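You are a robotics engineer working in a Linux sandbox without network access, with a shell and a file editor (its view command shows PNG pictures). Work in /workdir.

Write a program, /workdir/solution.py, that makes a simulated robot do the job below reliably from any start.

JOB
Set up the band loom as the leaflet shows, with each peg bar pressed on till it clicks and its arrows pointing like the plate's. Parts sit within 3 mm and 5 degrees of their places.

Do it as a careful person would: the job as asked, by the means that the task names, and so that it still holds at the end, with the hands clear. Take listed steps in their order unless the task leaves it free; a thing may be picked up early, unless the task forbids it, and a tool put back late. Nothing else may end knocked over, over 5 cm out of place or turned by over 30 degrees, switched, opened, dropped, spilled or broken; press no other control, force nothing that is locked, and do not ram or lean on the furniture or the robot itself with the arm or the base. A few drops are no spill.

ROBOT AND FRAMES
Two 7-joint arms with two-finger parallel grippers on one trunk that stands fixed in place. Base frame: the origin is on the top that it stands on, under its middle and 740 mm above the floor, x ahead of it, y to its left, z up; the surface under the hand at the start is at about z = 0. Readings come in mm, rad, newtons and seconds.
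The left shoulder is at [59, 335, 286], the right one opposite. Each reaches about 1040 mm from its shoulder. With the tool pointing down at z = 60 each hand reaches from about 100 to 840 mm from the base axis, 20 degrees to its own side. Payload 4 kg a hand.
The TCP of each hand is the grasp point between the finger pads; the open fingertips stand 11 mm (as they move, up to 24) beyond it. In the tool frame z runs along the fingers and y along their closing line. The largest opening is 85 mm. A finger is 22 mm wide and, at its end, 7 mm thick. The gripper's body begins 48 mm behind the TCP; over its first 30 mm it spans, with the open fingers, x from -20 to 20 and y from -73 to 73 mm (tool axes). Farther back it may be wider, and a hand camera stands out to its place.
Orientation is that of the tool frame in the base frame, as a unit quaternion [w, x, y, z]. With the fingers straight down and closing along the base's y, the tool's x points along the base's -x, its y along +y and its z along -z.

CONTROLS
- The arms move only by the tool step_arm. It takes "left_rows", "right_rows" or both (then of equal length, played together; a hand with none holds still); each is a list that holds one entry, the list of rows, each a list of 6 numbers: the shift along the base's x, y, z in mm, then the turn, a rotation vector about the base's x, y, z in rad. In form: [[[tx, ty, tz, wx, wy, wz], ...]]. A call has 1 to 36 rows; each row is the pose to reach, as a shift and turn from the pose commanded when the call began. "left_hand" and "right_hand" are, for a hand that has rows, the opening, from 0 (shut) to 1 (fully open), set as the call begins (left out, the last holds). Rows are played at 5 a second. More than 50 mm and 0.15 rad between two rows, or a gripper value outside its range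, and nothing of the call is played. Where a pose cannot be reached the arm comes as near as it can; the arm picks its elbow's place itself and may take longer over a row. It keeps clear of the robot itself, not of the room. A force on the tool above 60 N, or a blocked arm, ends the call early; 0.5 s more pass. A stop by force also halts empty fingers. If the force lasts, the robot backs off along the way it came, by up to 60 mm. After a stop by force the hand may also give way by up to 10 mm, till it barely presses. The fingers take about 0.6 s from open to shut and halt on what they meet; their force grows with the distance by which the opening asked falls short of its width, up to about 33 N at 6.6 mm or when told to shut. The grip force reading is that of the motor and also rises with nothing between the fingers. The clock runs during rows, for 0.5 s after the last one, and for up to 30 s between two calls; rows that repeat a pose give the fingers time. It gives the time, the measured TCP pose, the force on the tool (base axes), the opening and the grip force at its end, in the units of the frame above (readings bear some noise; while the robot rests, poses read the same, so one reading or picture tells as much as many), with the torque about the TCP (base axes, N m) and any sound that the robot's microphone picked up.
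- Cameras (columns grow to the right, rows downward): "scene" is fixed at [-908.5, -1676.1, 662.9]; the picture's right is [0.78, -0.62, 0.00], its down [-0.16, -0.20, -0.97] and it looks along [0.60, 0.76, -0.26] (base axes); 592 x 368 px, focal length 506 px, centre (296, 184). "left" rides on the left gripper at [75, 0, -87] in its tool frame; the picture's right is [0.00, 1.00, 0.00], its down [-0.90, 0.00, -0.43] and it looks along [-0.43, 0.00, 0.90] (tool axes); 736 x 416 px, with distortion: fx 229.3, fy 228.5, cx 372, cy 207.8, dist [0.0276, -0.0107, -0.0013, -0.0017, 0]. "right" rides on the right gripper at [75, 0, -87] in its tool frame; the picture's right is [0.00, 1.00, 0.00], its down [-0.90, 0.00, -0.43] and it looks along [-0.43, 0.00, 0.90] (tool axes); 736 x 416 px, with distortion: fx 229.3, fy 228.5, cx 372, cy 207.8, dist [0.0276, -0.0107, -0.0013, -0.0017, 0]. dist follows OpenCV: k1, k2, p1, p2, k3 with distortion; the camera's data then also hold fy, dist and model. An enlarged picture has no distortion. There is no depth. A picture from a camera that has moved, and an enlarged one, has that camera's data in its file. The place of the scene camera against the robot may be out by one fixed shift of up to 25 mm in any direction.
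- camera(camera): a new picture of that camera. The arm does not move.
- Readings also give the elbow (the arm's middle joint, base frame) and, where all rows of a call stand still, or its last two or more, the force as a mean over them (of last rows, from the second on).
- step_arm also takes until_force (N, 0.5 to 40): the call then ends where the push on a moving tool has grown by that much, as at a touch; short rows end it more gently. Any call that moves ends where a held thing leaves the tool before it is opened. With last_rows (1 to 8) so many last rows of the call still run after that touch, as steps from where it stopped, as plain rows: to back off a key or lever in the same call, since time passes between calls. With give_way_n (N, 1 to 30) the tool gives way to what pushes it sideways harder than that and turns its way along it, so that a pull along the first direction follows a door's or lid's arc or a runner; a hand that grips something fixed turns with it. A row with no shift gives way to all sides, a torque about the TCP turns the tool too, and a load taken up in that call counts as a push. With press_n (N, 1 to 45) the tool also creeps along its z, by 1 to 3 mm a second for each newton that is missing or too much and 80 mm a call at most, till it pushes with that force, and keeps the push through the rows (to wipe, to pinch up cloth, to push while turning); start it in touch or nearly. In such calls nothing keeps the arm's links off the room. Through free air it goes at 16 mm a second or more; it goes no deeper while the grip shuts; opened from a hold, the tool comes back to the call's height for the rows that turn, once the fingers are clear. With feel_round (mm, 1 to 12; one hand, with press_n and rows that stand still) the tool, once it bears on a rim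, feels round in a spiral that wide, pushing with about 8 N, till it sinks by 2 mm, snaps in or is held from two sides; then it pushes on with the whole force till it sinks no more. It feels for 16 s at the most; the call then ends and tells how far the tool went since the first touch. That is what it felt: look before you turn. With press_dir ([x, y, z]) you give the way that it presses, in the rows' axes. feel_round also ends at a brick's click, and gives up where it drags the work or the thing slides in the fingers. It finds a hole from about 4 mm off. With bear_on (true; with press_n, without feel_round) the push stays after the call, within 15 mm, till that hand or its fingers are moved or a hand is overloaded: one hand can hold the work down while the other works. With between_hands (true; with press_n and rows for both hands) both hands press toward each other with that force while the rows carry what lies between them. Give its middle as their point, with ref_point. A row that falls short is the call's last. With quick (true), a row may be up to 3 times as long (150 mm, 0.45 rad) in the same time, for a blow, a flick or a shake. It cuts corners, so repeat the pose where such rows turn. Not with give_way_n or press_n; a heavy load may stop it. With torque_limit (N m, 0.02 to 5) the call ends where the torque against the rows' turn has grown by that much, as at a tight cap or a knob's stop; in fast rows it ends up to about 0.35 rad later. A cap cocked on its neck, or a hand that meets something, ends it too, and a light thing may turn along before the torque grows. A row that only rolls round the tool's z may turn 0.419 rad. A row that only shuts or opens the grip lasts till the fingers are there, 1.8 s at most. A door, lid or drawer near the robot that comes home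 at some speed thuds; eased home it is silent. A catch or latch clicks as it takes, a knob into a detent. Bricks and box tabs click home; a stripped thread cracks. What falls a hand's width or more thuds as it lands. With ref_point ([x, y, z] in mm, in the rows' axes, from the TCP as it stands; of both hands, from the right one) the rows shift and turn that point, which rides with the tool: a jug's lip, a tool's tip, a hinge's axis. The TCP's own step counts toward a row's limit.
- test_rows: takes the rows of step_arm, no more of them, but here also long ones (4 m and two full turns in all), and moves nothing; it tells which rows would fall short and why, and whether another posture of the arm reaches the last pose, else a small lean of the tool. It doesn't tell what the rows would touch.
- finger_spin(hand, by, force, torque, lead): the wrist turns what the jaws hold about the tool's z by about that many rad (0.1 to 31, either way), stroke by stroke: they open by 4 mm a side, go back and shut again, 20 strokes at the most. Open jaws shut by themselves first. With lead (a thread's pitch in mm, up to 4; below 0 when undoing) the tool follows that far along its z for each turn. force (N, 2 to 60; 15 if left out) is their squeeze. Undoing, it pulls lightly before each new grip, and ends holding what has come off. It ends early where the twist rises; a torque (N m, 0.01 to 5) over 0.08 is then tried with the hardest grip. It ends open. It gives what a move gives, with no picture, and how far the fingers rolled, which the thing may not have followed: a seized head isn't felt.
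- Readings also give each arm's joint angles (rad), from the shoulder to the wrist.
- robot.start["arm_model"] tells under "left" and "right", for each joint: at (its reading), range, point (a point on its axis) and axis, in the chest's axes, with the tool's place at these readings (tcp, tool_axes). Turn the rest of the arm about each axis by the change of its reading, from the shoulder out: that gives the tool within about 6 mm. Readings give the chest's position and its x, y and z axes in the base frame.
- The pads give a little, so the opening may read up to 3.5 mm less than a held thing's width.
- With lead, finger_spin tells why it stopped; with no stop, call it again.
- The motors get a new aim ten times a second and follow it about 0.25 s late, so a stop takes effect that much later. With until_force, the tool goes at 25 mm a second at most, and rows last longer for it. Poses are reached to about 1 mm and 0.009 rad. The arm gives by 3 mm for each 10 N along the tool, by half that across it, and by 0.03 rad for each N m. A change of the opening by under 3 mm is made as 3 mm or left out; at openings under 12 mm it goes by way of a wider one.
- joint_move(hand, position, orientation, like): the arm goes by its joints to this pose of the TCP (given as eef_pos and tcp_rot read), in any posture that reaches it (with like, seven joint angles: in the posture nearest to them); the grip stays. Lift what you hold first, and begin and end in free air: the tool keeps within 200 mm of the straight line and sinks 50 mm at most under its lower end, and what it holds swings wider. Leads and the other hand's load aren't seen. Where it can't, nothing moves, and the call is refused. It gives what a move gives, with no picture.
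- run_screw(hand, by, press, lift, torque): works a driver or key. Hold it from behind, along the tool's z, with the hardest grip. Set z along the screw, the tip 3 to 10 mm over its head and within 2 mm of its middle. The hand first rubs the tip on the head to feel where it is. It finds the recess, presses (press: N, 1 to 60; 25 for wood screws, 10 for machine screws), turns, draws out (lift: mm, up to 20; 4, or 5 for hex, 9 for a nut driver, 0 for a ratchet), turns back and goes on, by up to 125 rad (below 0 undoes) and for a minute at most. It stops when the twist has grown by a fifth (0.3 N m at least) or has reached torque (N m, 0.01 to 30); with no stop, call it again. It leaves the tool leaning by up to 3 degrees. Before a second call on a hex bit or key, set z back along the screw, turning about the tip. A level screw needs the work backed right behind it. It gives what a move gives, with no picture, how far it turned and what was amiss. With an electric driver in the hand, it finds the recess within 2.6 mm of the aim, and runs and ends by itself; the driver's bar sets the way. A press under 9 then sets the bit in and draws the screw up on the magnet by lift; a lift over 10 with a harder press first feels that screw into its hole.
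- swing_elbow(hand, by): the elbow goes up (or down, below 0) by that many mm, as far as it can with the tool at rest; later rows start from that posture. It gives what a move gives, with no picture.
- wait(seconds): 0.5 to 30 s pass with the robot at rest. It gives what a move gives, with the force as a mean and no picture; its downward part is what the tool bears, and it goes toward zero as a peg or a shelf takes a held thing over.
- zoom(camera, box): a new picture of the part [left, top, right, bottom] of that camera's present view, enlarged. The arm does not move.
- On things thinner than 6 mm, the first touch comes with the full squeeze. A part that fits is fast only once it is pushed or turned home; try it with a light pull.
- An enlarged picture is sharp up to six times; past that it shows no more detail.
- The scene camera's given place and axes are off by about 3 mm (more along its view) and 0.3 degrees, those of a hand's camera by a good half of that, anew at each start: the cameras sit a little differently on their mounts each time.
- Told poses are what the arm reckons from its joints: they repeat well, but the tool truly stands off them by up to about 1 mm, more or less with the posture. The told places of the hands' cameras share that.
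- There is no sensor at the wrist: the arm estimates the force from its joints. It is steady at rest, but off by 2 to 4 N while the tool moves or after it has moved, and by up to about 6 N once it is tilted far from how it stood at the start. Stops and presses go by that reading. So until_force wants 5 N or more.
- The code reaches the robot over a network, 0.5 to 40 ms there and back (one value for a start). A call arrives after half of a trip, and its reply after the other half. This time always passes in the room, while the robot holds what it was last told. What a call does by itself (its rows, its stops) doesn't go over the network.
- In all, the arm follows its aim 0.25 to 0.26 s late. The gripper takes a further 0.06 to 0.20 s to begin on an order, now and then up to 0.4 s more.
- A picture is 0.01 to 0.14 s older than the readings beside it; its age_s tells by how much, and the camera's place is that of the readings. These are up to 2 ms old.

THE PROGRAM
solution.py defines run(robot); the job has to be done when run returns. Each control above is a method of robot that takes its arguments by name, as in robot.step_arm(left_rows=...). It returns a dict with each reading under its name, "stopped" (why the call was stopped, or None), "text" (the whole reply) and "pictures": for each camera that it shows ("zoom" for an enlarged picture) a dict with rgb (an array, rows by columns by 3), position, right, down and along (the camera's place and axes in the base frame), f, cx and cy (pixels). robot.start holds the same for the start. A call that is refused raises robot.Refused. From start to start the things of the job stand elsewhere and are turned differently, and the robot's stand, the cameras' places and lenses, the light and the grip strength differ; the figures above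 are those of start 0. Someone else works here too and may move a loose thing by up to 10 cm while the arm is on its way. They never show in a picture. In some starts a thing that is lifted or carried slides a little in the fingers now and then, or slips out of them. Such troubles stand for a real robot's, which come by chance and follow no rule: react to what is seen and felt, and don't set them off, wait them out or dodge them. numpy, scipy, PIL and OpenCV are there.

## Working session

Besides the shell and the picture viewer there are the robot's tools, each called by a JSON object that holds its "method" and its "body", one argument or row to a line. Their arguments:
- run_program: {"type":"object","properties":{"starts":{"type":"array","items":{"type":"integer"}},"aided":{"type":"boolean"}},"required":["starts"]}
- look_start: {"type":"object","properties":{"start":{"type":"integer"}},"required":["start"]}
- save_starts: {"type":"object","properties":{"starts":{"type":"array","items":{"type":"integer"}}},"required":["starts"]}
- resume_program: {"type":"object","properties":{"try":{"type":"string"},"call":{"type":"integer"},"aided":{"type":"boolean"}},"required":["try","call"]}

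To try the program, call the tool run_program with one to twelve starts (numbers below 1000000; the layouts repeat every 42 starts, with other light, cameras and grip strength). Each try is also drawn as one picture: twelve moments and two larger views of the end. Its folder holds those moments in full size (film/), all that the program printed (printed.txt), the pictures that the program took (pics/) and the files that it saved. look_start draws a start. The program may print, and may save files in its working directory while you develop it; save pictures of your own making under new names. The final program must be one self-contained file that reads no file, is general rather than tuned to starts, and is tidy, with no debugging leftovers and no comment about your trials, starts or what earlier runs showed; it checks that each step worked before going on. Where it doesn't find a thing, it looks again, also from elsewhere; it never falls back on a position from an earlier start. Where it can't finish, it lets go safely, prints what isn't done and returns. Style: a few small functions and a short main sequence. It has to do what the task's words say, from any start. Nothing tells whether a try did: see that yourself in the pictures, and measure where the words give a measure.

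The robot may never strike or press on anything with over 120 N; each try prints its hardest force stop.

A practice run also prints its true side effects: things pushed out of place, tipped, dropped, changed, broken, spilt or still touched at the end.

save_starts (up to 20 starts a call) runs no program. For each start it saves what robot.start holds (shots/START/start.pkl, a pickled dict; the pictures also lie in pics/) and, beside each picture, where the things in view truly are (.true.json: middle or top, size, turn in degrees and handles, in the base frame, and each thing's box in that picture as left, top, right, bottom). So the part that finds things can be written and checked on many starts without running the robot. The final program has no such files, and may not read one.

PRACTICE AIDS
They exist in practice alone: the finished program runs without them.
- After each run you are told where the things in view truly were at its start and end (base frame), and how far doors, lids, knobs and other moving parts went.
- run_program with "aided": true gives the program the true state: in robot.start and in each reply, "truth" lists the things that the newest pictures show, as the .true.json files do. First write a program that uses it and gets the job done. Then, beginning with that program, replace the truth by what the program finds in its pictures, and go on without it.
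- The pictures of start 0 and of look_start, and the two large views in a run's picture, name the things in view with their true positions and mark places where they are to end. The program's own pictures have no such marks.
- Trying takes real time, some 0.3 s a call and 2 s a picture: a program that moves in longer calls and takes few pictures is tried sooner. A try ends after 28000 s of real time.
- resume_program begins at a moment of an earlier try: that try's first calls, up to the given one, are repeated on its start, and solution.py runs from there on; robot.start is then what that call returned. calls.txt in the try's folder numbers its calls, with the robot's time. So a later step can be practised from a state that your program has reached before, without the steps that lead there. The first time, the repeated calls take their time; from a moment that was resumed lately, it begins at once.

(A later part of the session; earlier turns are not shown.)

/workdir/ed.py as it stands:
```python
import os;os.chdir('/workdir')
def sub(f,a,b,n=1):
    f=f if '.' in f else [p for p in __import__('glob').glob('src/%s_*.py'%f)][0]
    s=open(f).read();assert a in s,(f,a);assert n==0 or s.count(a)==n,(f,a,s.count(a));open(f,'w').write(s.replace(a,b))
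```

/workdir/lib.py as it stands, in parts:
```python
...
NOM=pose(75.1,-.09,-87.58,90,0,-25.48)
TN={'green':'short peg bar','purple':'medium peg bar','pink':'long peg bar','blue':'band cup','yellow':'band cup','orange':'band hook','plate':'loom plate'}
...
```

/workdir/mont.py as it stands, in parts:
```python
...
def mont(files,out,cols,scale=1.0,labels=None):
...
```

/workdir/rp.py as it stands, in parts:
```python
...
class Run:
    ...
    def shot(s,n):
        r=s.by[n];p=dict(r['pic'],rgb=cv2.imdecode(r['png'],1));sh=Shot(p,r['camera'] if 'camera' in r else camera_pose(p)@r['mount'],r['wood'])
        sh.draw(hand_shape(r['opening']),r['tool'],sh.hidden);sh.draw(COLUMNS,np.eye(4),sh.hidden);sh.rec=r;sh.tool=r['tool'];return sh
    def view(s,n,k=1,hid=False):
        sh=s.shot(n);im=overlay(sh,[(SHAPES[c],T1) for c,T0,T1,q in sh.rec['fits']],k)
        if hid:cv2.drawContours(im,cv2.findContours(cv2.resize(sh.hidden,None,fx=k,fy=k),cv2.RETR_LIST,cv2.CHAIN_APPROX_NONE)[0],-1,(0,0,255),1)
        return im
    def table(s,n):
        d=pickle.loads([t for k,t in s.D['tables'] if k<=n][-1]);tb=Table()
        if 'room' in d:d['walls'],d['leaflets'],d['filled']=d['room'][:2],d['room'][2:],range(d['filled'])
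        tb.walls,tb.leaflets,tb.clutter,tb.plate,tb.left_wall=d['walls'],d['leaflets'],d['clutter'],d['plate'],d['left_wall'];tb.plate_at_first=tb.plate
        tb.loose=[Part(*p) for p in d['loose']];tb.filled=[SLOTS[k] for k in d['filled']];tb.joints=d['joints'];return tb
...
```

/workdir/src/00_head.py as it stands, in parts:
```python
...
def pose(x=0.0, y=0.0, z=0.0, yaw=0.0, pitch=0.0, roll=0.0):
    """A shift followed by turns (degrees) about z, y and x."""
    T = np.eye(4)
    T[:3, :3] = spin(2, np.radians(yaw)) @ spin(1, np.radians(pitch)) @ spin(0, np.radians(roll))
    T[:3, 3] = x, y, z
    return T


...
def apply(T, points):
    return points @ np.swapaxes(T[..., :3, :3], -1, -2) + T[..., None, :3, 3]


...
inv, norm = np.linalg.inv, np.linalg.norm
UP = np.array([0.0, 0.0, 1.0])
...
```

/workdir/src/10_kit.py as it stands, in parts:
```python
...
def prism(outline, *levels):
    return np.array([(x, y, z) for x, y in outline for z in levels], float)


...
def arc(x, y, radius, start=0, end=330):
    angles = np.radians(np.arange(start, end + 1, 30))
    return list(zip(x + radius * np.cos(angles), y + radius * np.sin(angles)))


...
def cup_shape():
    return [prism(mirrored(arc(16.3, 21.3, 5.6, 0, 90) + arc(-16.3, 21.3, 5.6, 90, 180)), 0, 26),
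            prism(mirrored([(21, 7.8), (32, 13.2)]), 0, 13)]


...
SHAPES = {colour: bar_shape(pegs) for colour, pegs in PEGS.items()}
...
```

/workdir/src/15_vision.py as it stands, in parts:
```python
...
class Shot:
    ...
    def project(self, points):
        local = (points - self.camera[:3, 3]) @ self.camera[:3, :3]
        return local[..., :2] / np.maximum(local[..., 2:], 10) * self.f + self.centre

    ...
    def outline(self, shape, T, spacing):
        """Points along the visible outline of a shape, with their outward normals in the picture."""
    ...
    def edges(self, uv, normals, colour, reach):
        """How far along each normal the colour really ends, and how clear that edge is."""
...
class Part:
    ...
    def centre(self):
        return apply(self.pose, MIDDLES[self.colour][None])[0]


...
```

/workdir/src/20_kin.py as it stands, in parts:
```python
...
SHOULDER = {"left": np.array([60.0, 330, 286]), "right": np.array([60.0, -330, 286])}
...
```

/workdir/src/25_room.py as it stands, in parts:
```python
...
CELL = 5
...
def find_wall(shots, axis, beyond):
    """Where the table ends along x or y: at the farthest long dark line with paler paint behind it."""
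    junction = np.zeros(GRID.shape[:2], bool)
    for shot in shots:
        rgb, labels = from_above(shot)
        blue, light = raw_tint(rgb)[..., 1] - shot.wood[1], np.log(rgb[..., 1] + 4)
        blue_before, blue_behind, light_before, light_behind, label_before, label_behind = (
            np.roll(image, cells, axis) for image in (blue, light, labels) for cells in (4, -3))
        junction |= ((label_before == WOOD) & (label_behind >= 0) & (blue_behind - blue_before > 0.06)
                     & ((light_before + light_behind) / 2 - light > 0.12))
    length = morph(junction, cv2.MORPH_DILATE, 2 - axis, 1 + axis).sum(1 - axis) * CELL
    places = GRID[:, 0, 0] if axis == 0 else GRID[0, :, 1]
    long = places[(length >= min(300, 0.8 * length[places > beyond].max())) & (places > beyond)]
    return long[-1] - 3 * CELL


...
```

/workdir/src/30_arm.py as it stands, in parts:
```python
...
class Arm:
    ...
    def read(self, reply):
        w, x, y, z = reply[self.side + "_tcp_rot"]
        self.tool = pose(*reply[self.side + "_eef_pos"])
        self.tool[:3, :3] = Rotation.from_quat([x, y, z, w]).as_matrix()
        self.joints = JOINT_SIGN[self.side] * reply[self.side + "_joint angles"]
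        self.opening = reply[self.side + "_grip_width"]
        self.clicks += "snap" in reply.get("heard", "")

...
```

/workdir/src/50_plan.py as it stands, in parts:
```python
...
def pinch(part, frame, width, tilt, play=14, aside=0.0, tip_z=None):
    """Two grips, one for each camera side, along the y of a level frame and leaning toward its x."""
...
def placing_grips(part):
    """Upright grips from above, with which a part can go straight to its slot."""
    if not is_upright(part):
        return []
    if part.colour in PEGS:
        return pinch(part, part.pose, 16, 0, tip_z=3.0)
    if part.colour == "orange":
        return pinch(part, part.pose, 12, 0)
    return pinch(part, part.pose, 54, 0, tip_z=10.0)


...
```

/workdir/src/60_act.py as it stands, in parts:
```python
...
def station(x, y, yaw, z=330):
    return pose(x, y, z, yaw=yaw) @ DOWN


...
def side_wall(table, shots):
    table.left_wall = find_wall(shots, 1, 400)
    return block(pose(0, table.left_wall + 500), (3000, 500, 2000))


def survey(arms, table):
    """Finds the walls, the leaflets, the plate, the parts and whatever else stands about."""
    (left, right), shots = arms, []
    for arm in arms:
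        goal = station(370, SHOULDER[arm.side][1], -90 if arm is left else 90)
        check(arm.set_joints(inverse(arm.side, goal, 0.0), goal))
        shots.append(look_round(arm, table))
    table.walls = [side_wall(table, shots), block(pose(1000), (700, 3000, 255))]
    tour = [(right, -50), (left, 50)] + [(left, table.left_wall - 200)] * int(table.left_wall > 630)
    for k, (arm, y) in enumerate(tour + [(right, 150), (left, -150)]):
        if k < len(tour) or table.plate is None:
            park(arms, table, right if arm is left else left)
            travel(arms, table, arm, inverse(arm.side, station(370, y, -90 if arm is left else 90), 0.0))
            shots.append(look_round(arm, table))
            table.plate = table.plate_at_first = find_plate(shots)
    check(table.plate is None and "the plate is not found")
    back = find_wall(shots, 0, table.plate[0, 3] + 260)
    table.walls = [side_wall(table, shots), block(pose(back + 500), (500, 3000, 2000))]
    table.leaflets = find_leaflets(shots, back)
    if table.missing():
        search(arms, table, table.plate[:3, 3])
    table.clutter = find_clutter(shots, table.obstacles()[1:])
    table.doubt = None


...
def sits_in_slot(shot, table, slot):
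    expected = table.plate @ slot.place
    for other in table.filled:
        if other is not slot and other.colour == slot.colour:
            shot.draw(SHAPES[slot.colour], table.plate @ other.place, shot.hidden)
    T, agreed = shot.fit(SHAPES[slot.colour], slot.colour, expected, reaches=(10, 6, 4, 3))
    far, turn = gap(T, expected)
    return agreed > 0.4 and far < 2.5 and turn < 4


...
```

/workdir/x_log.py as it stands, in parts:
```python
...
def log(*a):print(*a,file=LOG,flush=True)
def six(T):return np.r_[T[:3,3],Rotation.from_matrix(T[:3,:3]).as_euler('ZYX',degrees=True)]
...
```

View /workdir/v/a.png

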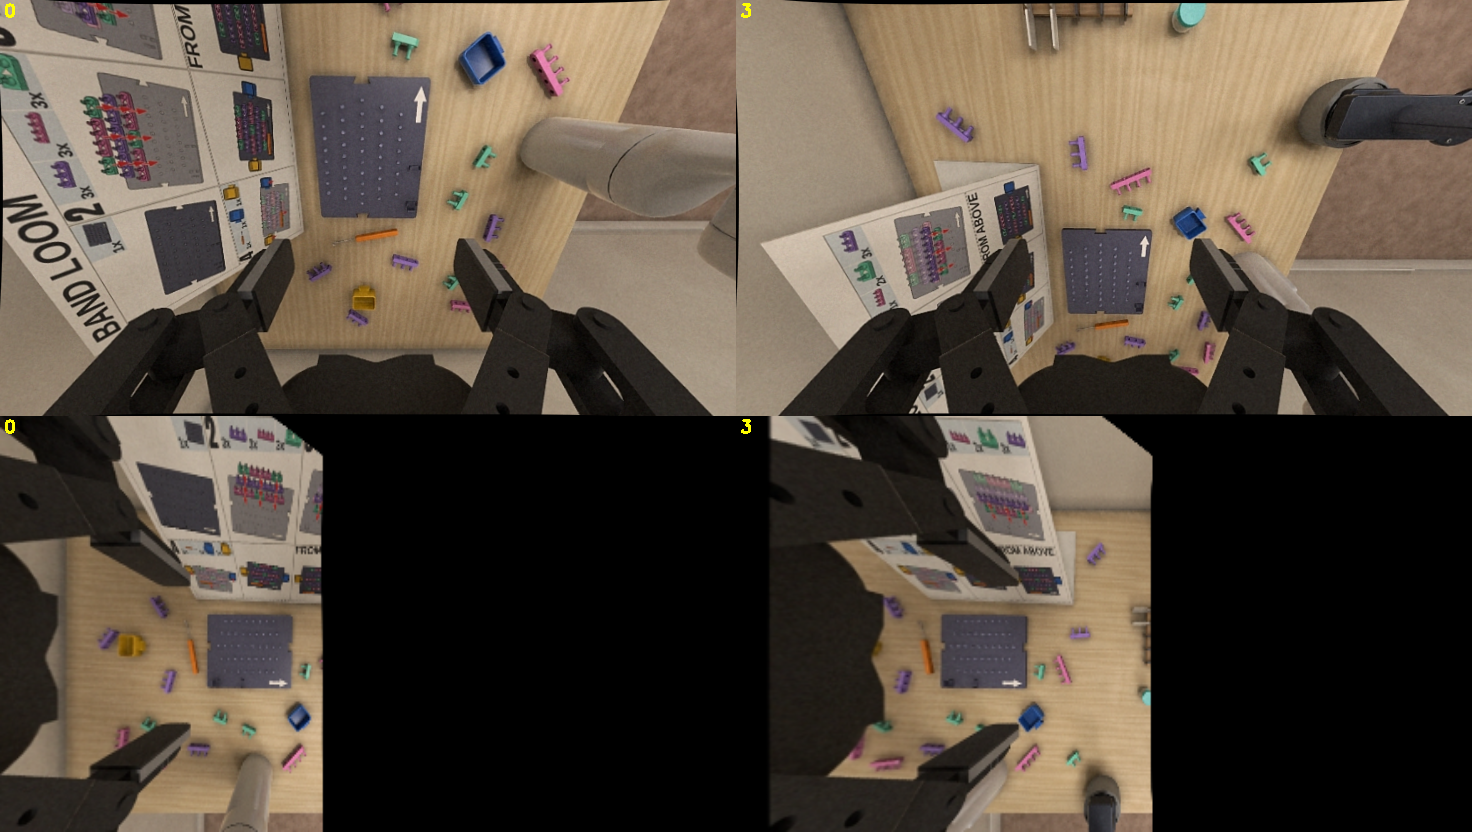

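```bash
cd /workdir && python3 - <<'E'
from ed import *
sub('25','''    long = places[(length >= min(300, 0.8 * length[places > beyond].max())) & (places > beyond)]
    return long[-1] - 3 * CELL''','''    long = places[(length >= np.clip(0.8 * length[places > beyond].max(), 100, 300)) & (places > beyond)]
    return long[-1] - 3 * CELL if len(long) else beyond''')
sub('60','table.left_wall = find_wall(shots, 1, 400)','table.left_wall = find_wall(shots, 1, max([400] + [part.centre[1] + 20 for part in table.loose]))')
sub('60','''        goal = station(370, SHOULDER[arm.side][1], -90 if arm is left else 90)
''','''        goal = station(370, SHOULDER[arm.side][1], -90 if arm is left else 90) @ pose(pitch=-6)
''')
E
python3 - <<'E'
import os;os.chdir('/workdir')
from rp import *
T=station(370,330,-90)@pose(pitch=-6);print(T[:3,2],(T@NOM)[:3,2],(station(370,330,-90)@NOM)[:3,2])
E
W=170 ./lg 019_start36 | grep -B14 -A9 'not seen in its\|grip missed' ; W=170 ./lg 019_start12 | grep -B22 -A16 'does not go in'
```

```text
[-0.    0.1  -0.99] [-0.    0.52 -0.85] [-0.    0.43 -0.9 ]
  #125 t154.3 step_ r n13  [213.7 113.7  82.3] F [ 3.7 -0.2  0.5] w 38.8 31.6  
  #126 t155.4 step_ r n3  [200.3 114.5  52.9] F [4.4 0.4 1.3] w 38.8 32.0  
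  #127 t157.1 step_ r n6 {'until_force': 8} [190.4 114.1  27.3] F [ 3.  -0.3  2.9] w 38.8 31.7  
  #128 t158.3 step_ r n2 {'right_hand': 0.6} [190.2 114.   28.4] F [ 2.6 -0.6  2.6] w 51.2 0.1  
  #129 t160.0 step_ r n6  [212.9 113.9  83.8] F [ 4.7  0.5 -0.3] w 51.2 0.1  
next_move True cpu0.0
== SEAT green right [180. 113.  -0. -90.   0.  -0.] -> [403. -44.   8. -88.   0.   0.] tool [ 180.  113.   28.   90.   -0. -180.] cost1.6 filled 2 cpu11
  #130 t163.8 step_ r n15 {'right_hand': 0.35} [180.5 113.5  88.5] F [ 1.9 -0.9  0.5] w 30.0 0.0  
   note 131 [('green', [179.0, 114.0], 0.95, [1.5, 0.8])] 
  #132 t165.3 step_ r n4  [179.6 114.8  43.2] F [ 1.8 -1.   1.1] w 30.0 0.1  
  #133 t166.6 step_ r n4 {'until_force': 10} [179.4 115.2  28.6] F [2.  0.1 0.3] w 30.0 0.1  
  #134 t167.9 step_ r n2 {'right_hand': 0.0} [179.5 115.   28.4] F [1.8 0.2 0.2] w 0.0 24.4  
  #135 t169.3 step_ r n2 {'right_hand': 0.35} [179.5 114.9  28.3] F [1.8 0.1 0.2] w 30.0 0.0  
  #136 t171.0 step_ r n5  [180.3 113.8  88.6] F [ 0.  -0.6  0.6] w 30.0 0.1  
!! SETBACK the grip missed ['make_move', 'make_move', 'take', 'clasp', 'check']
  #137 t172.8 step_ r n6 {'right_hand': 1.0} [218.6 -61.6 231. ] F [ 1.6 -0.2  0. ] w 85.2 0.1  
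   fit 138 plate d [ 1.47  0.25 -0.16 -0.13 -0.03  0.02] agr0.76
  #139 t174.4 step_ r n5 {'right_hand': 1.0} [199.6 116.5 209.8] F [ 0.7 -1.4  0.7] w 85.2 0.0  
   note 141 [('green', [117.0, 113.0], 0.94, 'new')] 
next_move True cpu0.0
== SEAT green right [117. 113.  -0. -79.  -0.   0.] -> [403. -46.   8. -88.   0.   0.] tool [117. 113.  28. 101.   0. 180.] cost0.7 filled 2 cpu12
  #142 t176.0 step_ r n4 {'right_hand': 0.35} [117.  113.7  88.3] F [1.6 0.2 0. ] w 30.4 0.0  
   note 143 [('green', [117.0, 113.0], 0.95, [0.2, 0.3])] 
  #144 t177.5 step_ r n4  [117.5 113.4  43.7] F [ 1.7 -0.8 -0.2] w 30.4 0.0  
--
  #665 t984.2 step_ l n3  [327.3 159.9  59.7] F [2.2 0.2 1.1] w 54.0 31.7  
   fit 666 yellow d [ 0.31 -0.09 -0.   -0.    0.    0.  ] agr0.74
sits_in_hand True cpu0.1
   fit 667 plate d [-0.3   0.25 -0.56  0.08 -0.05  0.02] agr1.00
  #668 t985.5 step_ l n3  [327.5 160.   47.2] F [ 1.2 -1.1 -1. ] w 54.0 31.6  
  #669 t987.0 step_ l n7 {'until_force': 8} [327.6 159.5  39.4] F [0.4 0.2 1.8] w 54.0 31.5 stopped in row 5 (left hand): TOUCH 
  #670 t988.5 step_ l n5 {'press_n': 10} [327.7 159.6  39.1] F [-0.3  1.1  9.5] w 54.0 32.3  
  #671 t997.0 step_ l n5 {'press_n': 18, 'feel_round': 3} [328.5 162.4  30.4] F [-0.6  1.   1.9] w 54.0 31.8 stopped in row 5 (left hand): it sank and bears again, or is 
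  #672 t998.3 step_ l n2 {'left_hand': 0.68} [328.5 162.4  30.3] F [-0.5  0.9  0.8] w 58.0 0.0  
  #673 t1000.1 step_ l n6  [328.8 162.4  90.6] F [ 0.3  0.2 -0.8] w 58.0 0.0  
   fit 674 plate d [-0.33  0.57 -0.52 -0.25 -0.05  0.01] agr0.85
sits_in_slot False cpu0.0
  #676 t1001.6 step_ l n2 {'left_hand': 0.8} [328.8 162.5  90.3] F [ 0.2  0.2 -0.9] w 68.0 0.0  
  #677 t1002.3 step_ l n1  [327.7 161.6  90.4] F [ 0.1  0.8 -0.3] w 68.0 0.0  
!! SETBACK the part is not seen in its place ['make_move', 'make_move', 'seat']
  #678 t1007.9 step_ l n25  [366.  329.8 580.2] F [ 2.5 -0.4 -1.2] w 68.0 0.1  
  #679 t1010.6 step_ r n10 {'right_hand': 1.0} [267.6 -40.1 289.2] F [ 1.  -0.8  1.6] w 85.2 0.0  
   fit 680 plate d [ 0.4   1.28 -0.14 -0.05 -0.02 -0.  ] agr0.71
!! SEARCH {'yellow': 1} [329. 162.  91.]
  #681 t1013.7 step_ r n11  [ 365.5 -330.3  579.7] F [ 0.6 -0.2  0.2] w 85.2 0.0  
  #682 t1016.0 step_ l n9 {'left_hand': 1.0} [328.4 162.3 279.5] F [0.9 0.1 1.3] w 84.8 0.1  
   note 684 [('yellow', [329.0, 158.0], 0.95, 'new')] 
!! SEARCH end {}
next_move True cpu0.0
   note 536 [('orange', [156.0, 163.0], 0.93, [2.4, 0.1])] 
  #537 t810.7 step_ r n4  [156.1 163.2  41.8] F [-0.4 -1.   0.8] w 26.0 0.0  
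  #538 t812.0 step_ r n4 {'until_force': 10} [156.4 163.4  26.8] F [-0.3  0.   0.6] w 26.0 0.0  
  #539 t813.2 step_ r n2 {'right_hand': 0.0} [156.4 163.4  26.8] F [-0.3  0.   0.6] w 12.1 31.0  
  #540 t814.9 step_ r n6  [156.  163.7  86.9] F [ 0.7 -0.9 -0.6] w 12.1 30.5  
  #541 t818.2 step_ r n12  [251.2 342.5  99.2] F [-2.2 -0.6 -1.2] w 12.1 30.9  
   fit 542 plate d [ 0.59 -1.45 -0.42 -0.29 -0.03 -0.1 ] agr0.94
  #543 t819.6 step_ r n3  [249.7 341.8  68.4] F [-1.3 -1.1  1.4] w 12.1 30.7  
   fit 544 orange d [-1.33  0.06 -0.   -0.    0.    0.  ] agr0.63
sits_in_hand True cpu0.1
   fit 545 plate d [-0.1   0.06 -0.43 -0.02 -0.02 -0.09] agr0.93
  #546 t820.9 step_ r n3  [249.8 342.9  56.6] F [-1.1 -0.3 -0.1] w 12.1 30.4  
  #547 t822.8 step_ r n7 {'until_force': 8} [249.4 343.   43.4] F [-2.1 -0.7  5.9] w 12.1 30.7  
  #548 t824.3 step_ r n5 {'press_n': 10} [249.5 343.3  42.6] F [-2.3 -2.4  9.4] w 12.1 30.3  
  #549 t841.0 step_ r n5 {'press_n': 18, 'feel_round': 3} [248.7 346.5  42.3] F [-3.3 -0.5  6.6] w 12.1 30.9  {'the right tool went since the first touch': [-0.9, 3.2, -0
  #550 t842.0 step_ r n2 {'right_hand': 0.0} [248.7 346.5  42.2] F [-3.4 -0.7  7. ] w 12.1 29.9  
  #551 t843.4 step_ r n4  [252.7 339.9  93.5] F [ 0.9 -1.3 -0.3] w 12.1 30.8  
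  #552 t846.8 step_ r n13  [156.9 163.4  86.9] F [ 2.3  0.5 -1.7] w 12.1 30.7  
  #553 t847.9 step_ r n3  [156.8 163.2  54.7] F [ 0.1 -1.5  0.4] w 12.1 30.8  
  #554 t849.6 step_ r n6 {'until_force': 8} [156.9 162.8  30.2] F [ 1.9 -0.7  6.8] w 12.1 30.7  
  #555 t851.4 step_ r n2 {'right_hand': 0.31} [156.7 162.6  30.3] F [2.1 0.7 1.4] w 26.0 0.0  
  #556 t853.1 step_ r n6  [156.5 162.9  87.7] F [-0.8  1.1 -0.2] w 26.0 0.1  
!! SETBACK the part does not go in ['make_move', 'make_move', 'seat', 'check']
  #557 t857.6 step_ r n19  [ 365.8 -330.5  579.6] F [ 0.8 -1.1 -1.2] w 26.0 0.1  
  #558 t859.8 step_ l n8 {'left_hand': 1.0} [224.5 362.5 290.3] F [-1.   1.8 -0.3] w 85.1 0.1  
   fit 559 plate d [-6.45  1.82 -0.18 -0.14  0.01  0.01] agr0.58
  #560 t860.6 step_ l n1 {'left_hand': 1.0} [248.8 346.5 280.3] F [-0.8  1.6  0.8] w 85.1 0.0  
next_move True cpu0.0
== SEAT orange right [156. 163.  -0. 178.   0.   0.] -> [252. 348.  12. -91.   0.   0.] tool [ 156.  163.   27.  178.    0. -180.] cost3.9 filled 15 cpu33
  #562 t863.0 step_ l n8  [365.5 329.7 581.3] F [-0.8 -0.9 -0.7] w 85.1 0.1  
  #563 t867.5 step_ r n20 {'right_hand': 0.31} [155.9 164.   86.3] F [ 1.7 -0.7 -1.1] w 26.0 0.2  
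   note 564 [('orange', [158.0, 163.0], 0.9, [1.5, 0.1])] 
  #565 t869.0 step_ r n4  [158.  162.9  41.1] F [ 1.2 -0.7  0.5] w 26.0 0.1  
  #566 t870.3 step_ r n4 {'until_force': 10} [158.  163.7  26.2] F [ 0.9 -1.4  0.8] w 26.0 0.0  
  #567 t871.6 step_ r n2 {'right_hand': 0.0} [157.9 163.7  26.2] F [ 0.9 -1.3  0.8] w 12.1 30.8  
  #568 t873.5 step_ r n6  [158.1 163.1  86.8] F [-0.9 -0.3 -2.3] w 12.1 30.8  
  #569 t881.6 step_ r n36  [258.4 334.3 105.4] F [ 1.1 -2.5  1.4] w 12.1 31.2  
  #570 t882.5 step_ r n2  [252.2 348.9  98.8] F [ 0.2 -2.6  1.6] w 12.1 31.3  
   fit 571 plate d [-1.28 -0.8   0.36 -0.12  0.14  0.03] agr0.68
```

```bash
cd /workdir && python3 - <<'E'
from rp import *
A=Run('019_start36');B=Run('019_start12')
for R,ns,key in((A,[n for n in A.by if 655<n<715],'cup'),(B,[n for n in B.by if 535<n<585],'hook')):
    for n in ns:print(n,[(t['name'][5:9],t['centre'],t['yaw'],t.get('tilt')) for t in R.by[n]['truth'] if key in t['name'] or 'plate' in t['name']],[(c,*six(T1)[:4].round(1).tolist(),round(float(q),2)) for c,T0,T1,q in R.by[n]['fits']][:1])
mont([A.view(666,1),A.view(667,1),A.view(675,1),B.view(544,1),B.view(545,1),B.view(559,1)],'v/a.png',2,1,[666,667,675,544,545,559])
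E
```

```text
656 [('plat', [319.0, 14.0, 11.0], -88.0, 0), ('cup', [500.0, 298.0, 13.0], -16.0, 0), ('cup', [336.0, -128.0, 13.0], -88.0, 0)] []
658 [('plat', [319.0, 14.0, 11.0], -88.0, 0), ('cup', [500.0, 298.0, 13.0], -16.0, 0), ('cup', [336.0, -128.0, 13.0], -88.0, 0)] [('yellow', 505.9, 296.6, -0.0, 163.7, 0.95)]
664 [('plat', [319.0, 14.0, 11.0], -88.0, 0), ('cup', [328.0, 155.0, 73.0], 91.0, 0), ('cup', [336.0, -128.0, 13.0], -88.0, 0)] [('plate', 318.4, 12.8, -0.4, -88.4, 0.93)]
666 [('plat', [319.0, 14.0, 11.0], -88.0, 0), ('cup', [327.0, 154.0, 42.0], 91.0, 0), ('cup', [336.0, -128.0, 13.0], -88.0, 0)] [('yellow', 327.3, 159.6, 29.3, -88.7, 0.74)]
667 [('plat', [319.0, 14.0, 11.0], -88.0, 0), ('cup', [327.0, 154.0, 42.0], 91.0, 0), ('cup', [336.0, -128.0, 13.0], -88.0, 0)] [('plate', 318.7, 13.1, -0.6, -88.3, 1.0)]
674 [('plat', [319.0, 14.0, 11.0], -88.0, 0), ('cup', [329.0, 156.0, 13.0], 91.0, 0), ('cup', [336.0, -128.0, 13.0], -88.0, 0)] [('plate', 319.2, 13.5, -0.5, -88.6, 0.85)]
675 [('plat', [319.0, 14.0, 11.0], -88.0, 0), ('cup', [329.0, 156.0, 13.0], 91.0, 0), ('cup', [336.0, -128.0, 13.0], -88.0, 0)] []
680 [('plat', [319.0, 14.0, 11.0], -88.0, 0), ('cup', [329.0, 156.0, 13.0], 91.0, 0), ('cup', [336.0, -128.0, 13.0], -88.0, 0)] []
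683 [('plat', [319.0, 14.0, 11.0], -88.0, 0), ('cup', [329.0, 156.0, 13.0], 91.0, 0), ('cup', [336.0, -128.0, 13.0], -88.0, 0)] []
684 [('plat', [319.0, 14.0, 11.0], -88.0, 0), ('cup', [329.0, 156.0, 13.0], 91.0, 0), ('cup', [336.0, -128.0, 13.0], -88.0, 0)] [('yellow', 329.0, 163.1, -0.0, -89.5, 0.95)]
687 [('plat', [319.0, 14.0, 11.0], -88.0, 0), ('cup', [329.0, 156.0, 13.0], 91.0, 0), ('cup', [336.0, -128.0, 13.0], -88.0, 0)] [('yellow', 329.1, 162.6, 0.0, -89.4, 0.94)]
693 [('plat', [319.0, 14.0, 11.0], -88.0, 0), ('cup', [330.0, 154.0, 73.0], 91.0, 0), ('cup', [336.0, -128.0, 13.0], -88.0, 0)] [('plate', 318.8, 13.0, -0.1, -88.6, 0.81)]
695 [('plat', [319.0, 14.0, 11.0], -88.0, 0), ('cup', [328.0, 152.0, 42.0], 91.0, 0), ('cup', [336.0, -128.0, 13.0], -88.0, 0)] [('yellow', 328.5, 157.3, 29.0, -89.0, 0.7)]
696 [('plat', [319.0, 14.0, 11.0], -88.0, 0), ('cup', [328.0, 152.0, 42.0], 91.0, 0), ('cup', [336.0, -128.0, 13.0], -88.0, 0)] [('plate', 318.9, 12.9, -0.1, -88.7, 0.94)]
703 [('plat', [319.0, 14.0, 11.0], -89.0, 0), ('cup', [330.0, 156.0, 13.0], 91.0, 0), ('cup', [336.0, -128.0, 13.0], -88.0, 0)] [('plate', 318.7, 13.0, 0.0, -89.1, 0.86)]
704 [('plat', [319.0, 14.0, 11.0], -89.0, 0), ('cup', [330.0, 156.0, 13.0], 91.0, 0), ('cup', [336.0, -128.0, 13.0], -88.0, 0)] []
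706 [('plat', [319.0, 14.0, 11.0], -89.0, 0), ('cup', [330.0, 156.0, 13.0], 91.0, 0), ('cup', [336.0, -128.0, 13.0], -88.0, 0)] []
708 [('plat', [319.0, 14.0, 11.0], -89.0, 0), ('cup', [330.0, 156.0, 13.0], 91.0, 0), ('cup', [336.0, -128.0, 13.0], -88.0, 0)] []
710 [('plat', [319.0, 14.0, 11.0], -89.0, 0), ('cup', [330.0, 156.0, 13.0], 91.0, 0), ('cup', [336.0, -128.0, 13.0], -88.0, 0)] []
536 [('plat', [330.0, 288.0, 11.0], -91.0, 0), ('hook', [129.0, 161.0, 7.0], 178.0, 0)] [('orange', 156.3, 162.8, -0.0, 178.3, 0.93)]
542 [('plat', [330.0, 288.0, 11.0], -91.0, 0), ('hook', [251.0, 315.0, 74.0], -91.0, 2)] [('plate', 330.0, 287.5, -0.4, -90.8, 0.94)]
544 [('plat', [330.0, 288.0, 11.0], -91.0, 0), ('hook', [250.0, 314.0, 43.0], -91.0, 2)] [('orange', 249.8, 343.1, 41.6, -90.6, 0.63)]
545 [('plat', [330.0, 288.0, 11.0], -91.0, 0), ('hook', [250.0, 315.0, 43.0], -91.0, 2)] [('plate', 330.0, 287.6, -0.4, -90.8, 0.93)]
559 [('plat', [331.0, 294.0, 11.0], -91.0, 0), ('hook', [130.0, 161.0, 7.0], 178.0, 0)] []
561 [('plat', [331.0, 294.0, 11.0], -91.0, 0), ('hook', [130.0, 161.0, 7.0], 178.0, 0)] []
564 [('plat', [331.0, 294.0, 11.0], -91.0, 0), ('hook', [130.0, 161.0, 7.0], 178.0, 0)] [('orange', 157.7, 163.1, -0.0, 178.4, 0.9)]
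571 [('plat', [331.0, 294.0, 11.0], -91.0, 0), ('hook', [252.0, 320.0, 76.0], -91.0, 1)] [('plate', 331.2, 295.3, 0.4, -91.1, 0.68)]
573 [('plat', [331.0, 294.0, 11.0], -91.0, 0), ('hook', [252.0, 321.0, 45.0], -91.0, 1)] [('orange', 251.3, 348.0, 41.6, -90.8, 0.68)]
574 [('plat', [331.0, 294.0, 11.0], -91.0, 0), ('hook', [252.0, 321.0, 46.0], -91.0, 1)] [('plate', 331.1, 295.9, 0.3, -91.3, 0.95)]
580 [('plat', [331.0, 294.0, 11.0], -91.0, 0), ('hook', [251.0, 322.0, 19.0], -91.0, 0)] [('plate', 331.5, 295.8, 0.0, -91.3, 0.7)]
581 [('plat', [331.0, 294.0, 11.0], -91.0, 0), ('hook', [251.0, 322.0, 19.0], -91.0, 0)] []
583 [('plat', [331.0, 294.0, 11.0], -91.0, 0), ('hook', [251.0, 322.0, 19.0], -91.0, 0)] [('blue', 266.8, 91.1, -0.0, -78.4, 0.91)]
```

View /workdir/v/a.png

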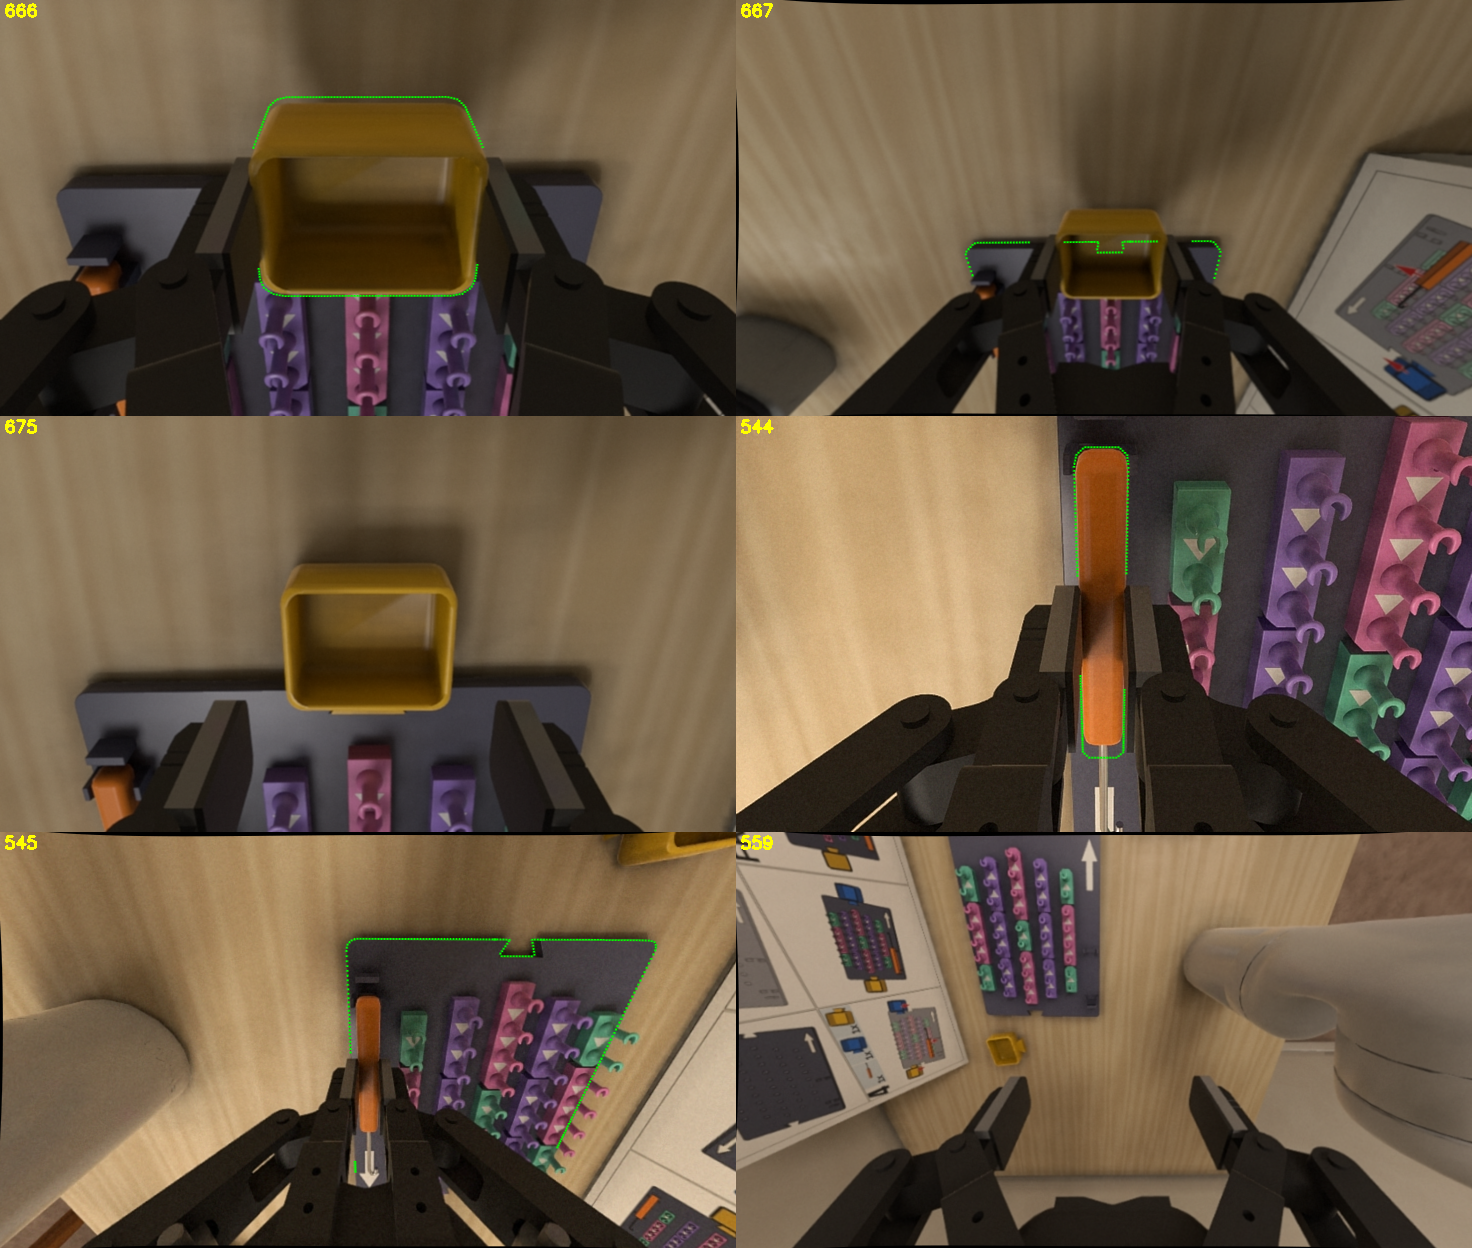

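```bash
cd /workdir && cat > t_ch.py <<'E'
from rp import *
import re,sys
for name in sys.argv[1:]:
    R=Run(name);L=open(R.dir+'/log.txt').read()
    for blk in re.split(r'\n(?===)',L):
        m=re.match(r'== SEAT (orange|blue|yellow) (\w+)',blk)
        if not m or 'press_n' not in blk:continue
        c=m[1];ns=[int(n) for n in re.findall(r'   pic (\d+)',blk)];r0=R.by[ns[0]]
        T0=[T1 for cc,T,T1,q in r0['fits'] if cc==c][0]
        cam=(r0['tool'][:3,0]@T0[:3,0])>0
        hand=[(R.by[n],T,T1,q) for n in ns for cc,T,T1,q in R.by[n]['fits'] if cc==c and T is not T1]
        r,T,T1,q=hand[0];tr=lambda r,P:min([t for t in r['truth'] if t['name']==TN[c]],key=lambda t:norm(np.array(t['centre'][:2])-P[:2,3]),default=None)
        mid=np.array([27,1,6.5]) if c=='orange' else np.array([5,0,13])
        e=lambda r,P:(apply(inv(P),np.array([tr(r,P)['centre']]))[0]-mid).round(1) if tr(r,P) else None
        pl=[(R.by[n],T1) for n in ns for cc,T,T1,q in R.by[n]['fits'] if cc=='plate'][1]
        tp=[t for t in pl[0]['truth'] if 'plate' in t['name']][0]
        off=(np.array(tp['centre'][:2])-pl[1][:2,3])@T[:2,:2]
        z=[np.array(a.split(),float) for a in re.findall(r"(?:force': 8|press_n': \d+|round': 3)\} \[([^\]]*)\]",blk)]
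        goal=pl[1][2,3]+(12 if c=='orange' else 0)-(inv(r['tool'])@T)[2,3]*-1
        print(name[:3],name[9:].ljust(2),c[:3],m[2][0],'tail' if not cam else 'nose','true-model',e(r0,T0),e(r,T),tr(r,T) and tr(r,T).get('tilt'),'plate',off.round(1),'hand',(inv(T)@T1)[0,3].round(1),'z',np.array([p[2]-goal for p in z[:3]]).round(1),((z[2]-z[0])[:2]@T[:2,:2]).round(1) if 'feel' in blk else'','!!'*('SETBACK' in blk))
E
python3 t_ch.py $(cd runs; ls -d 018_* 019_*) | sort -k3,3 -k5,5 | sed 's/  */ /g'
```

```text
018 6 blu r nose true-model [-0.1 0.4 0. ] [0.3 0.3 0.3] 0 plate [-0.3 -1. ] hand 0.3 z [ 0.1 -0.2] 
018 7 blu r nose true-model [-0.3 0.3 0. ] [-0.4 0.3 0.1] 0 plate [-0.1 0.6] hand 0.7 z [0.4 0.2] 
019 2 blu r nose true-model [-0.3 0.4 0. ] [-1. 0.3 -0.2] 0 plate [-0.8 -0.2] hand 0.0 z [ 0.4 -0. ] 
018 6 ora r nose true-model [ 0.5 -0.5 0.5] [-0.1 -0.6 -0.3] 0 plate [ 0.3 -0.5] hand -0.1 z [0.1 0. ] 
019 2 ora r nose true-model [-0.4 -0.2 0.5] [-0.4 -0.5 0.7] 0 plate [ 0.3 -0.5] hand -0.1 z [0.4 0.3] 
018 7 ora r tail true-model [ 0.1 -0.4 0.5] [0.3 0.1 0.3] 0 plate [-0.9 0.3] hand -0.3 z [0.5 0.2] 
018 6 yel l nose true-model [-0.6 -0.6 -0. ] [-0.9 -0.6 0.3] 1 plate [0.2 0.7] hand -0.3 z [ 0.1 -0.2] 
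018 7 yel l nose true-model [-1.1 -0.1 -0. ] [-1.7 -0.2 -0.4] 0 plate [ 0.4 -0.2] hand -0.9 z [7.5 7.1 0.3] [0.7 0. ] 
019 2 yel r tail true-model [ 0.3 0.2 -0. ] [ 0.9 -0.2 0.2] 1 plate [0.3 0.4] hand 0.0 z [ 0.1 -0.2] 
018 11 blu l nose true-model [0.9 0.8 0. ] [0.6 1.2 0. ] 0 plate [0.8 1. ] hand 0.2 z [0.2 0.1] 
019 12 blu r nose true-model [ 1. -1. 0.] [-1.2 0.1 0.1] 0 plate [-0.4 0.1] hand 0.4 z [0.3 0.1] 
019 17 blu r nose true-model [-1. -0.5 0. ] [-0.5 -0.1 0.3] 0 plate [-0.5 0.1] hand 0.4 z [0.9 0.8] 
019 36 blu l tail true-model [0.4 0.4 0. ] [ 0.5 -0.1 0.3] 0 plate [-0.8 0.2] hand -0.3 z [9.3 0.5] 
019 37 blu l tail true-model [0.2 0. 0. ] [ 1.1 0.4 -0.4] 0 plate [-0.1 0.1] hand 0.2 z [ 9.1 9. -0.1] [-0.3 0.3] 
019 12 ora r nose true-model [0.7 1.9 0.5] [ 2. -0.2 -3.3] 1 plate [ 1.9 -0.1] hand 2.0 z [2.7 2.5] 
019 36 ora l nose true-model [ 0.7 -0.3 0.5] [ 1.2 0. -0. ] 0 plate [-0.1 -0.3] hand 0.8 z [0.3 0.2] 
019 37 ora l nose true-model [ 0.1 -0. 0.5] [ 0.9 -0.5 -0.1] 0 plate [-1. 0.1] hand 0.4 z [ 0.1 -0. ] 
018 11 ora l tail true-model [-0.8 -0.1 0.5] [-0.9 -0.9 0.4] 0 plate [-1.1 -0.7] hand -0.3 z [-0.1 -0.2] 
019 12 ora r tail true-model [0.2 1.6 0.5] [ 0.8 -0.4 -5. ] 2 plate [-0.4 -0. ] hand -1.3 z [5. 4.2 3.9] [-3.5 -0.7] !!
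019 17 ora l tail true-model [1.1 0.1 0.5] [ 0.2 0.1 -0.1] 0 plate [-0. -0.4] hand -0.1 z [0.9 0.8] 
019 17 yel l nose true-model [-0.6 0.4 -0. ] [ 0. 0.4 -0.4] 0 plate [ 0.6 -0.4] hand -0.1 z [7.7 7.4 0.6] [ 0.3 -0.5] 
019 37 yel l nose true-model [-1.4 0.1 0. ] [-1.6 -0. -0.3] 0 plate [-0.7 -0.1] hand -0.7 z [-0.1 -0.2] 
018 11 yel l tail true-model [-1. 0. 0.] [-0.7 -1. 0.3] 0 plate [-2.2 0.5] hand -0.4 z [8.8 8.7 0.2] [-3.3 1.7] 
019 12 yel l tail true-model [ 0.6 0.7 -0. ] [ 0.4 -0.1 0. ] 0 plate [-0.6 -0.1] hand -0.1 z [ 9.3 9.1 -0.2] [-0.5 1.4] 
019 36 yel l tail true-model [1. 0.3 0. ] [ 0.9 -0.5 -0.3] 0 plate [-0.9 0.4] hand 0.3 z [9.6 9.3 0.6] [-2.9 1. ] !!
019 36 yel r tail true-model [ 1.6 -0.1 -0. ] [ 1.7 -0.7 -0. ] 0 plate [-1.1 0.1] hand 1.4 z [ 9.1 8.9 -0.4] [-2.7 0.7] 
```

```bash
cd /workdir && cat > t_pl.py <<'E'
from rp import *
import sys
FLAT=[prism(s[::2,:2],7.95,8) for s in SHAPES['plate']]
rows=[]
for name in sys.argv[1:]:
    R=Run(name);out=[]
    for r in R.D['shots'][::2]:
        F=[(T0,T1,q) for c,T0,T1,q in r['fits'] if c=='plate']
        if not F or r['tool'][2,3]>110:continue
        sh=R.shot(r['n']);T0,T1,q=F[0]
        p,n=sh.outline(FLAT,T1,3.0);uv=sh.project(p)
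        below=sh.project(p-8*UP);wall=((below-uv)*n).sum(1)
        off,w=sh.edges(uv,n,'plate',6)
        for lo,hi in((-99,-.5),(1.5,3),(3,99)):
            k=(wall>lo)&(wall<hi)&(w>0)
            if k.sum()>20:out.append((lo,np.median(off[k]),np.median(wall[k]),k.sum()/((wall>lo)&(wall<hi)).sum()))
    out=np.array(out)
    print(name,*[(np.percentile(out[out[:,0]==lo,1],[10,50,90]).round(1),int((out[:,0]==lo).sum()),np.median(out[out[:,0]==lo,2]).round(1).item()) for lo in(-99,1.5,3) if (out[:,0]==lo).any()])
E
python3 t_pl.py $(cd runs; ls -d 018_* 019_*) | sed 's/array//g'
```

```text
018_start11 (([-0.1,  0. ,  0.1]), 24, -5.7) (([2., 2., 2.]), 1, 4.5)
018_start17 (([-0.1, -0. ,  0. ]), 22, -6.5)
018_start6 (([-0. ,  0. ,  0.1]), 28, -5.5)
018_start7 (([-0.1, -0. ,  0.1]), 30, -5.2) (([2.2, 2.2, 2.2]), 1, 4.6)
019_start12 (([-0.1, -0. ,  0.1]), 26, -5.3) (([0.8, 0.8, 0.8]), 1, 4.4)
019_start17 (([-0.1, -0. ,  0. ]), 29, -5.6)
019_start2 (([-0.1, -0. ,  0.1]), 28, -6.1) (([0.6, 0.6, 0.6]), 1, 4.9)
019_start36 (([-0.1, -0. ,  0.1]), 22, -5.4) (([0.8, 1. , 1.8]), 4, 4.7)
019_start37 (([-0.1, -0. ,  0.1]), 22, -5.7) (([2.1, 2.1, 2.1]), 1, 4.4)
019_start39 (([0. , 0.1, 0.2]), 12, -7.2)
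```

```bash
cd /workdir && python3 - <<'E'
from ed import *
sub('10','arc(-16.3, 21.3, 5.6, 90, 180)), 0, 26)','arc(-16.3, 21.3, 5.6, 90, 180)), 0, 25.2)')
sub('60','return agreed > 0.4 and far < 2.5 and turn < 4','return agreed > 0.4 and far < (2.5 if slot.colour == "orange" else 5) and turn < 5     # the others are keyed')
sub('50','''    return pinch(part, part.pose, 54, 0, tip_z=10.0)
''','''    grips = pinch(part, part.pose, 54, 0, tip_z=10.0)
    grips[1].cost += 1      # from this side the camera gets a poorer view of the plate
    return grips
''')
E
cat > t_h.py <<'E'
from rp import *
import re,sys
A={};ims=[];lab=[]
for name in sys.argv[1:]:
    R=Run(name);L=open(R.dir+'/log.txt').read()
    for m in re.finditer(r'w ([\d.]+) [^\n]*\n(?:[^\n]*\n){1,2}   fit (\d+) (\w+) d \[([^\]]*)\] agr([\d.]+)\nsits_in_hand (\w+)',L):
        d=float(m[4].split()[0])
        if m[6]=='True':A.setdefault(m[3],[]).append((d,float(m[5])))
        else:print(name,m[2],m[3],'w',m[1],'d',d,'agr',m[5]);ims.append(R.view(int(m[2])));lab.append(name[9:]+' '+m[2])
for c,v in A.items():v=np.array(v);print(c,len(v),'d',np.percentile(v[:,0],[0,10,50,90,100]),'agr',np.percentile(v[:,1],[0,5,50]))
if ims:mont(ims,'v/a.png',2,.7,lab)
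E
python3 t_h.py $(cd runs; ls -d 018_* 019_*)
```

```text
018_start17 357 purple w 16.1 d -2.55 agr 0.94
018_start7 604 blue w 53.8 d -3.66 agr 0.60
019_start17 196 purple w 16.1 d -2.84 agr 0.95
019_start17 465 purple w 16.1 d -2.88 agr 0.95
019_start2 222 purple w 7.9 d 3.97 agr 0.19
green 48 d [-1.27 -0.53 -0.03  0.39  1.23] agr [0.88 0.91 0.97]
pink 37 d [-0.74 -0.49 -0.01  0.27  0.54] agr [0.91 0.94 1.  ]
purple 57 d [-2.28 -0.56 -0.01  0.35  0.7 ] agr [0.7  0.81 0.92]
orange 9 d [-1.33 -0.54 -0.13  1.06  2.01] agr [0.63 0.63 0.68]
blue 8 d [-0.32 -0.07  0.27  0.49  0.7 ] agr [0.7  0.72 0.79]
yellow 9 d [-0.9  -0.76 -0.11  0.53  1.42] agr [0.68 0.68 0.73]
```

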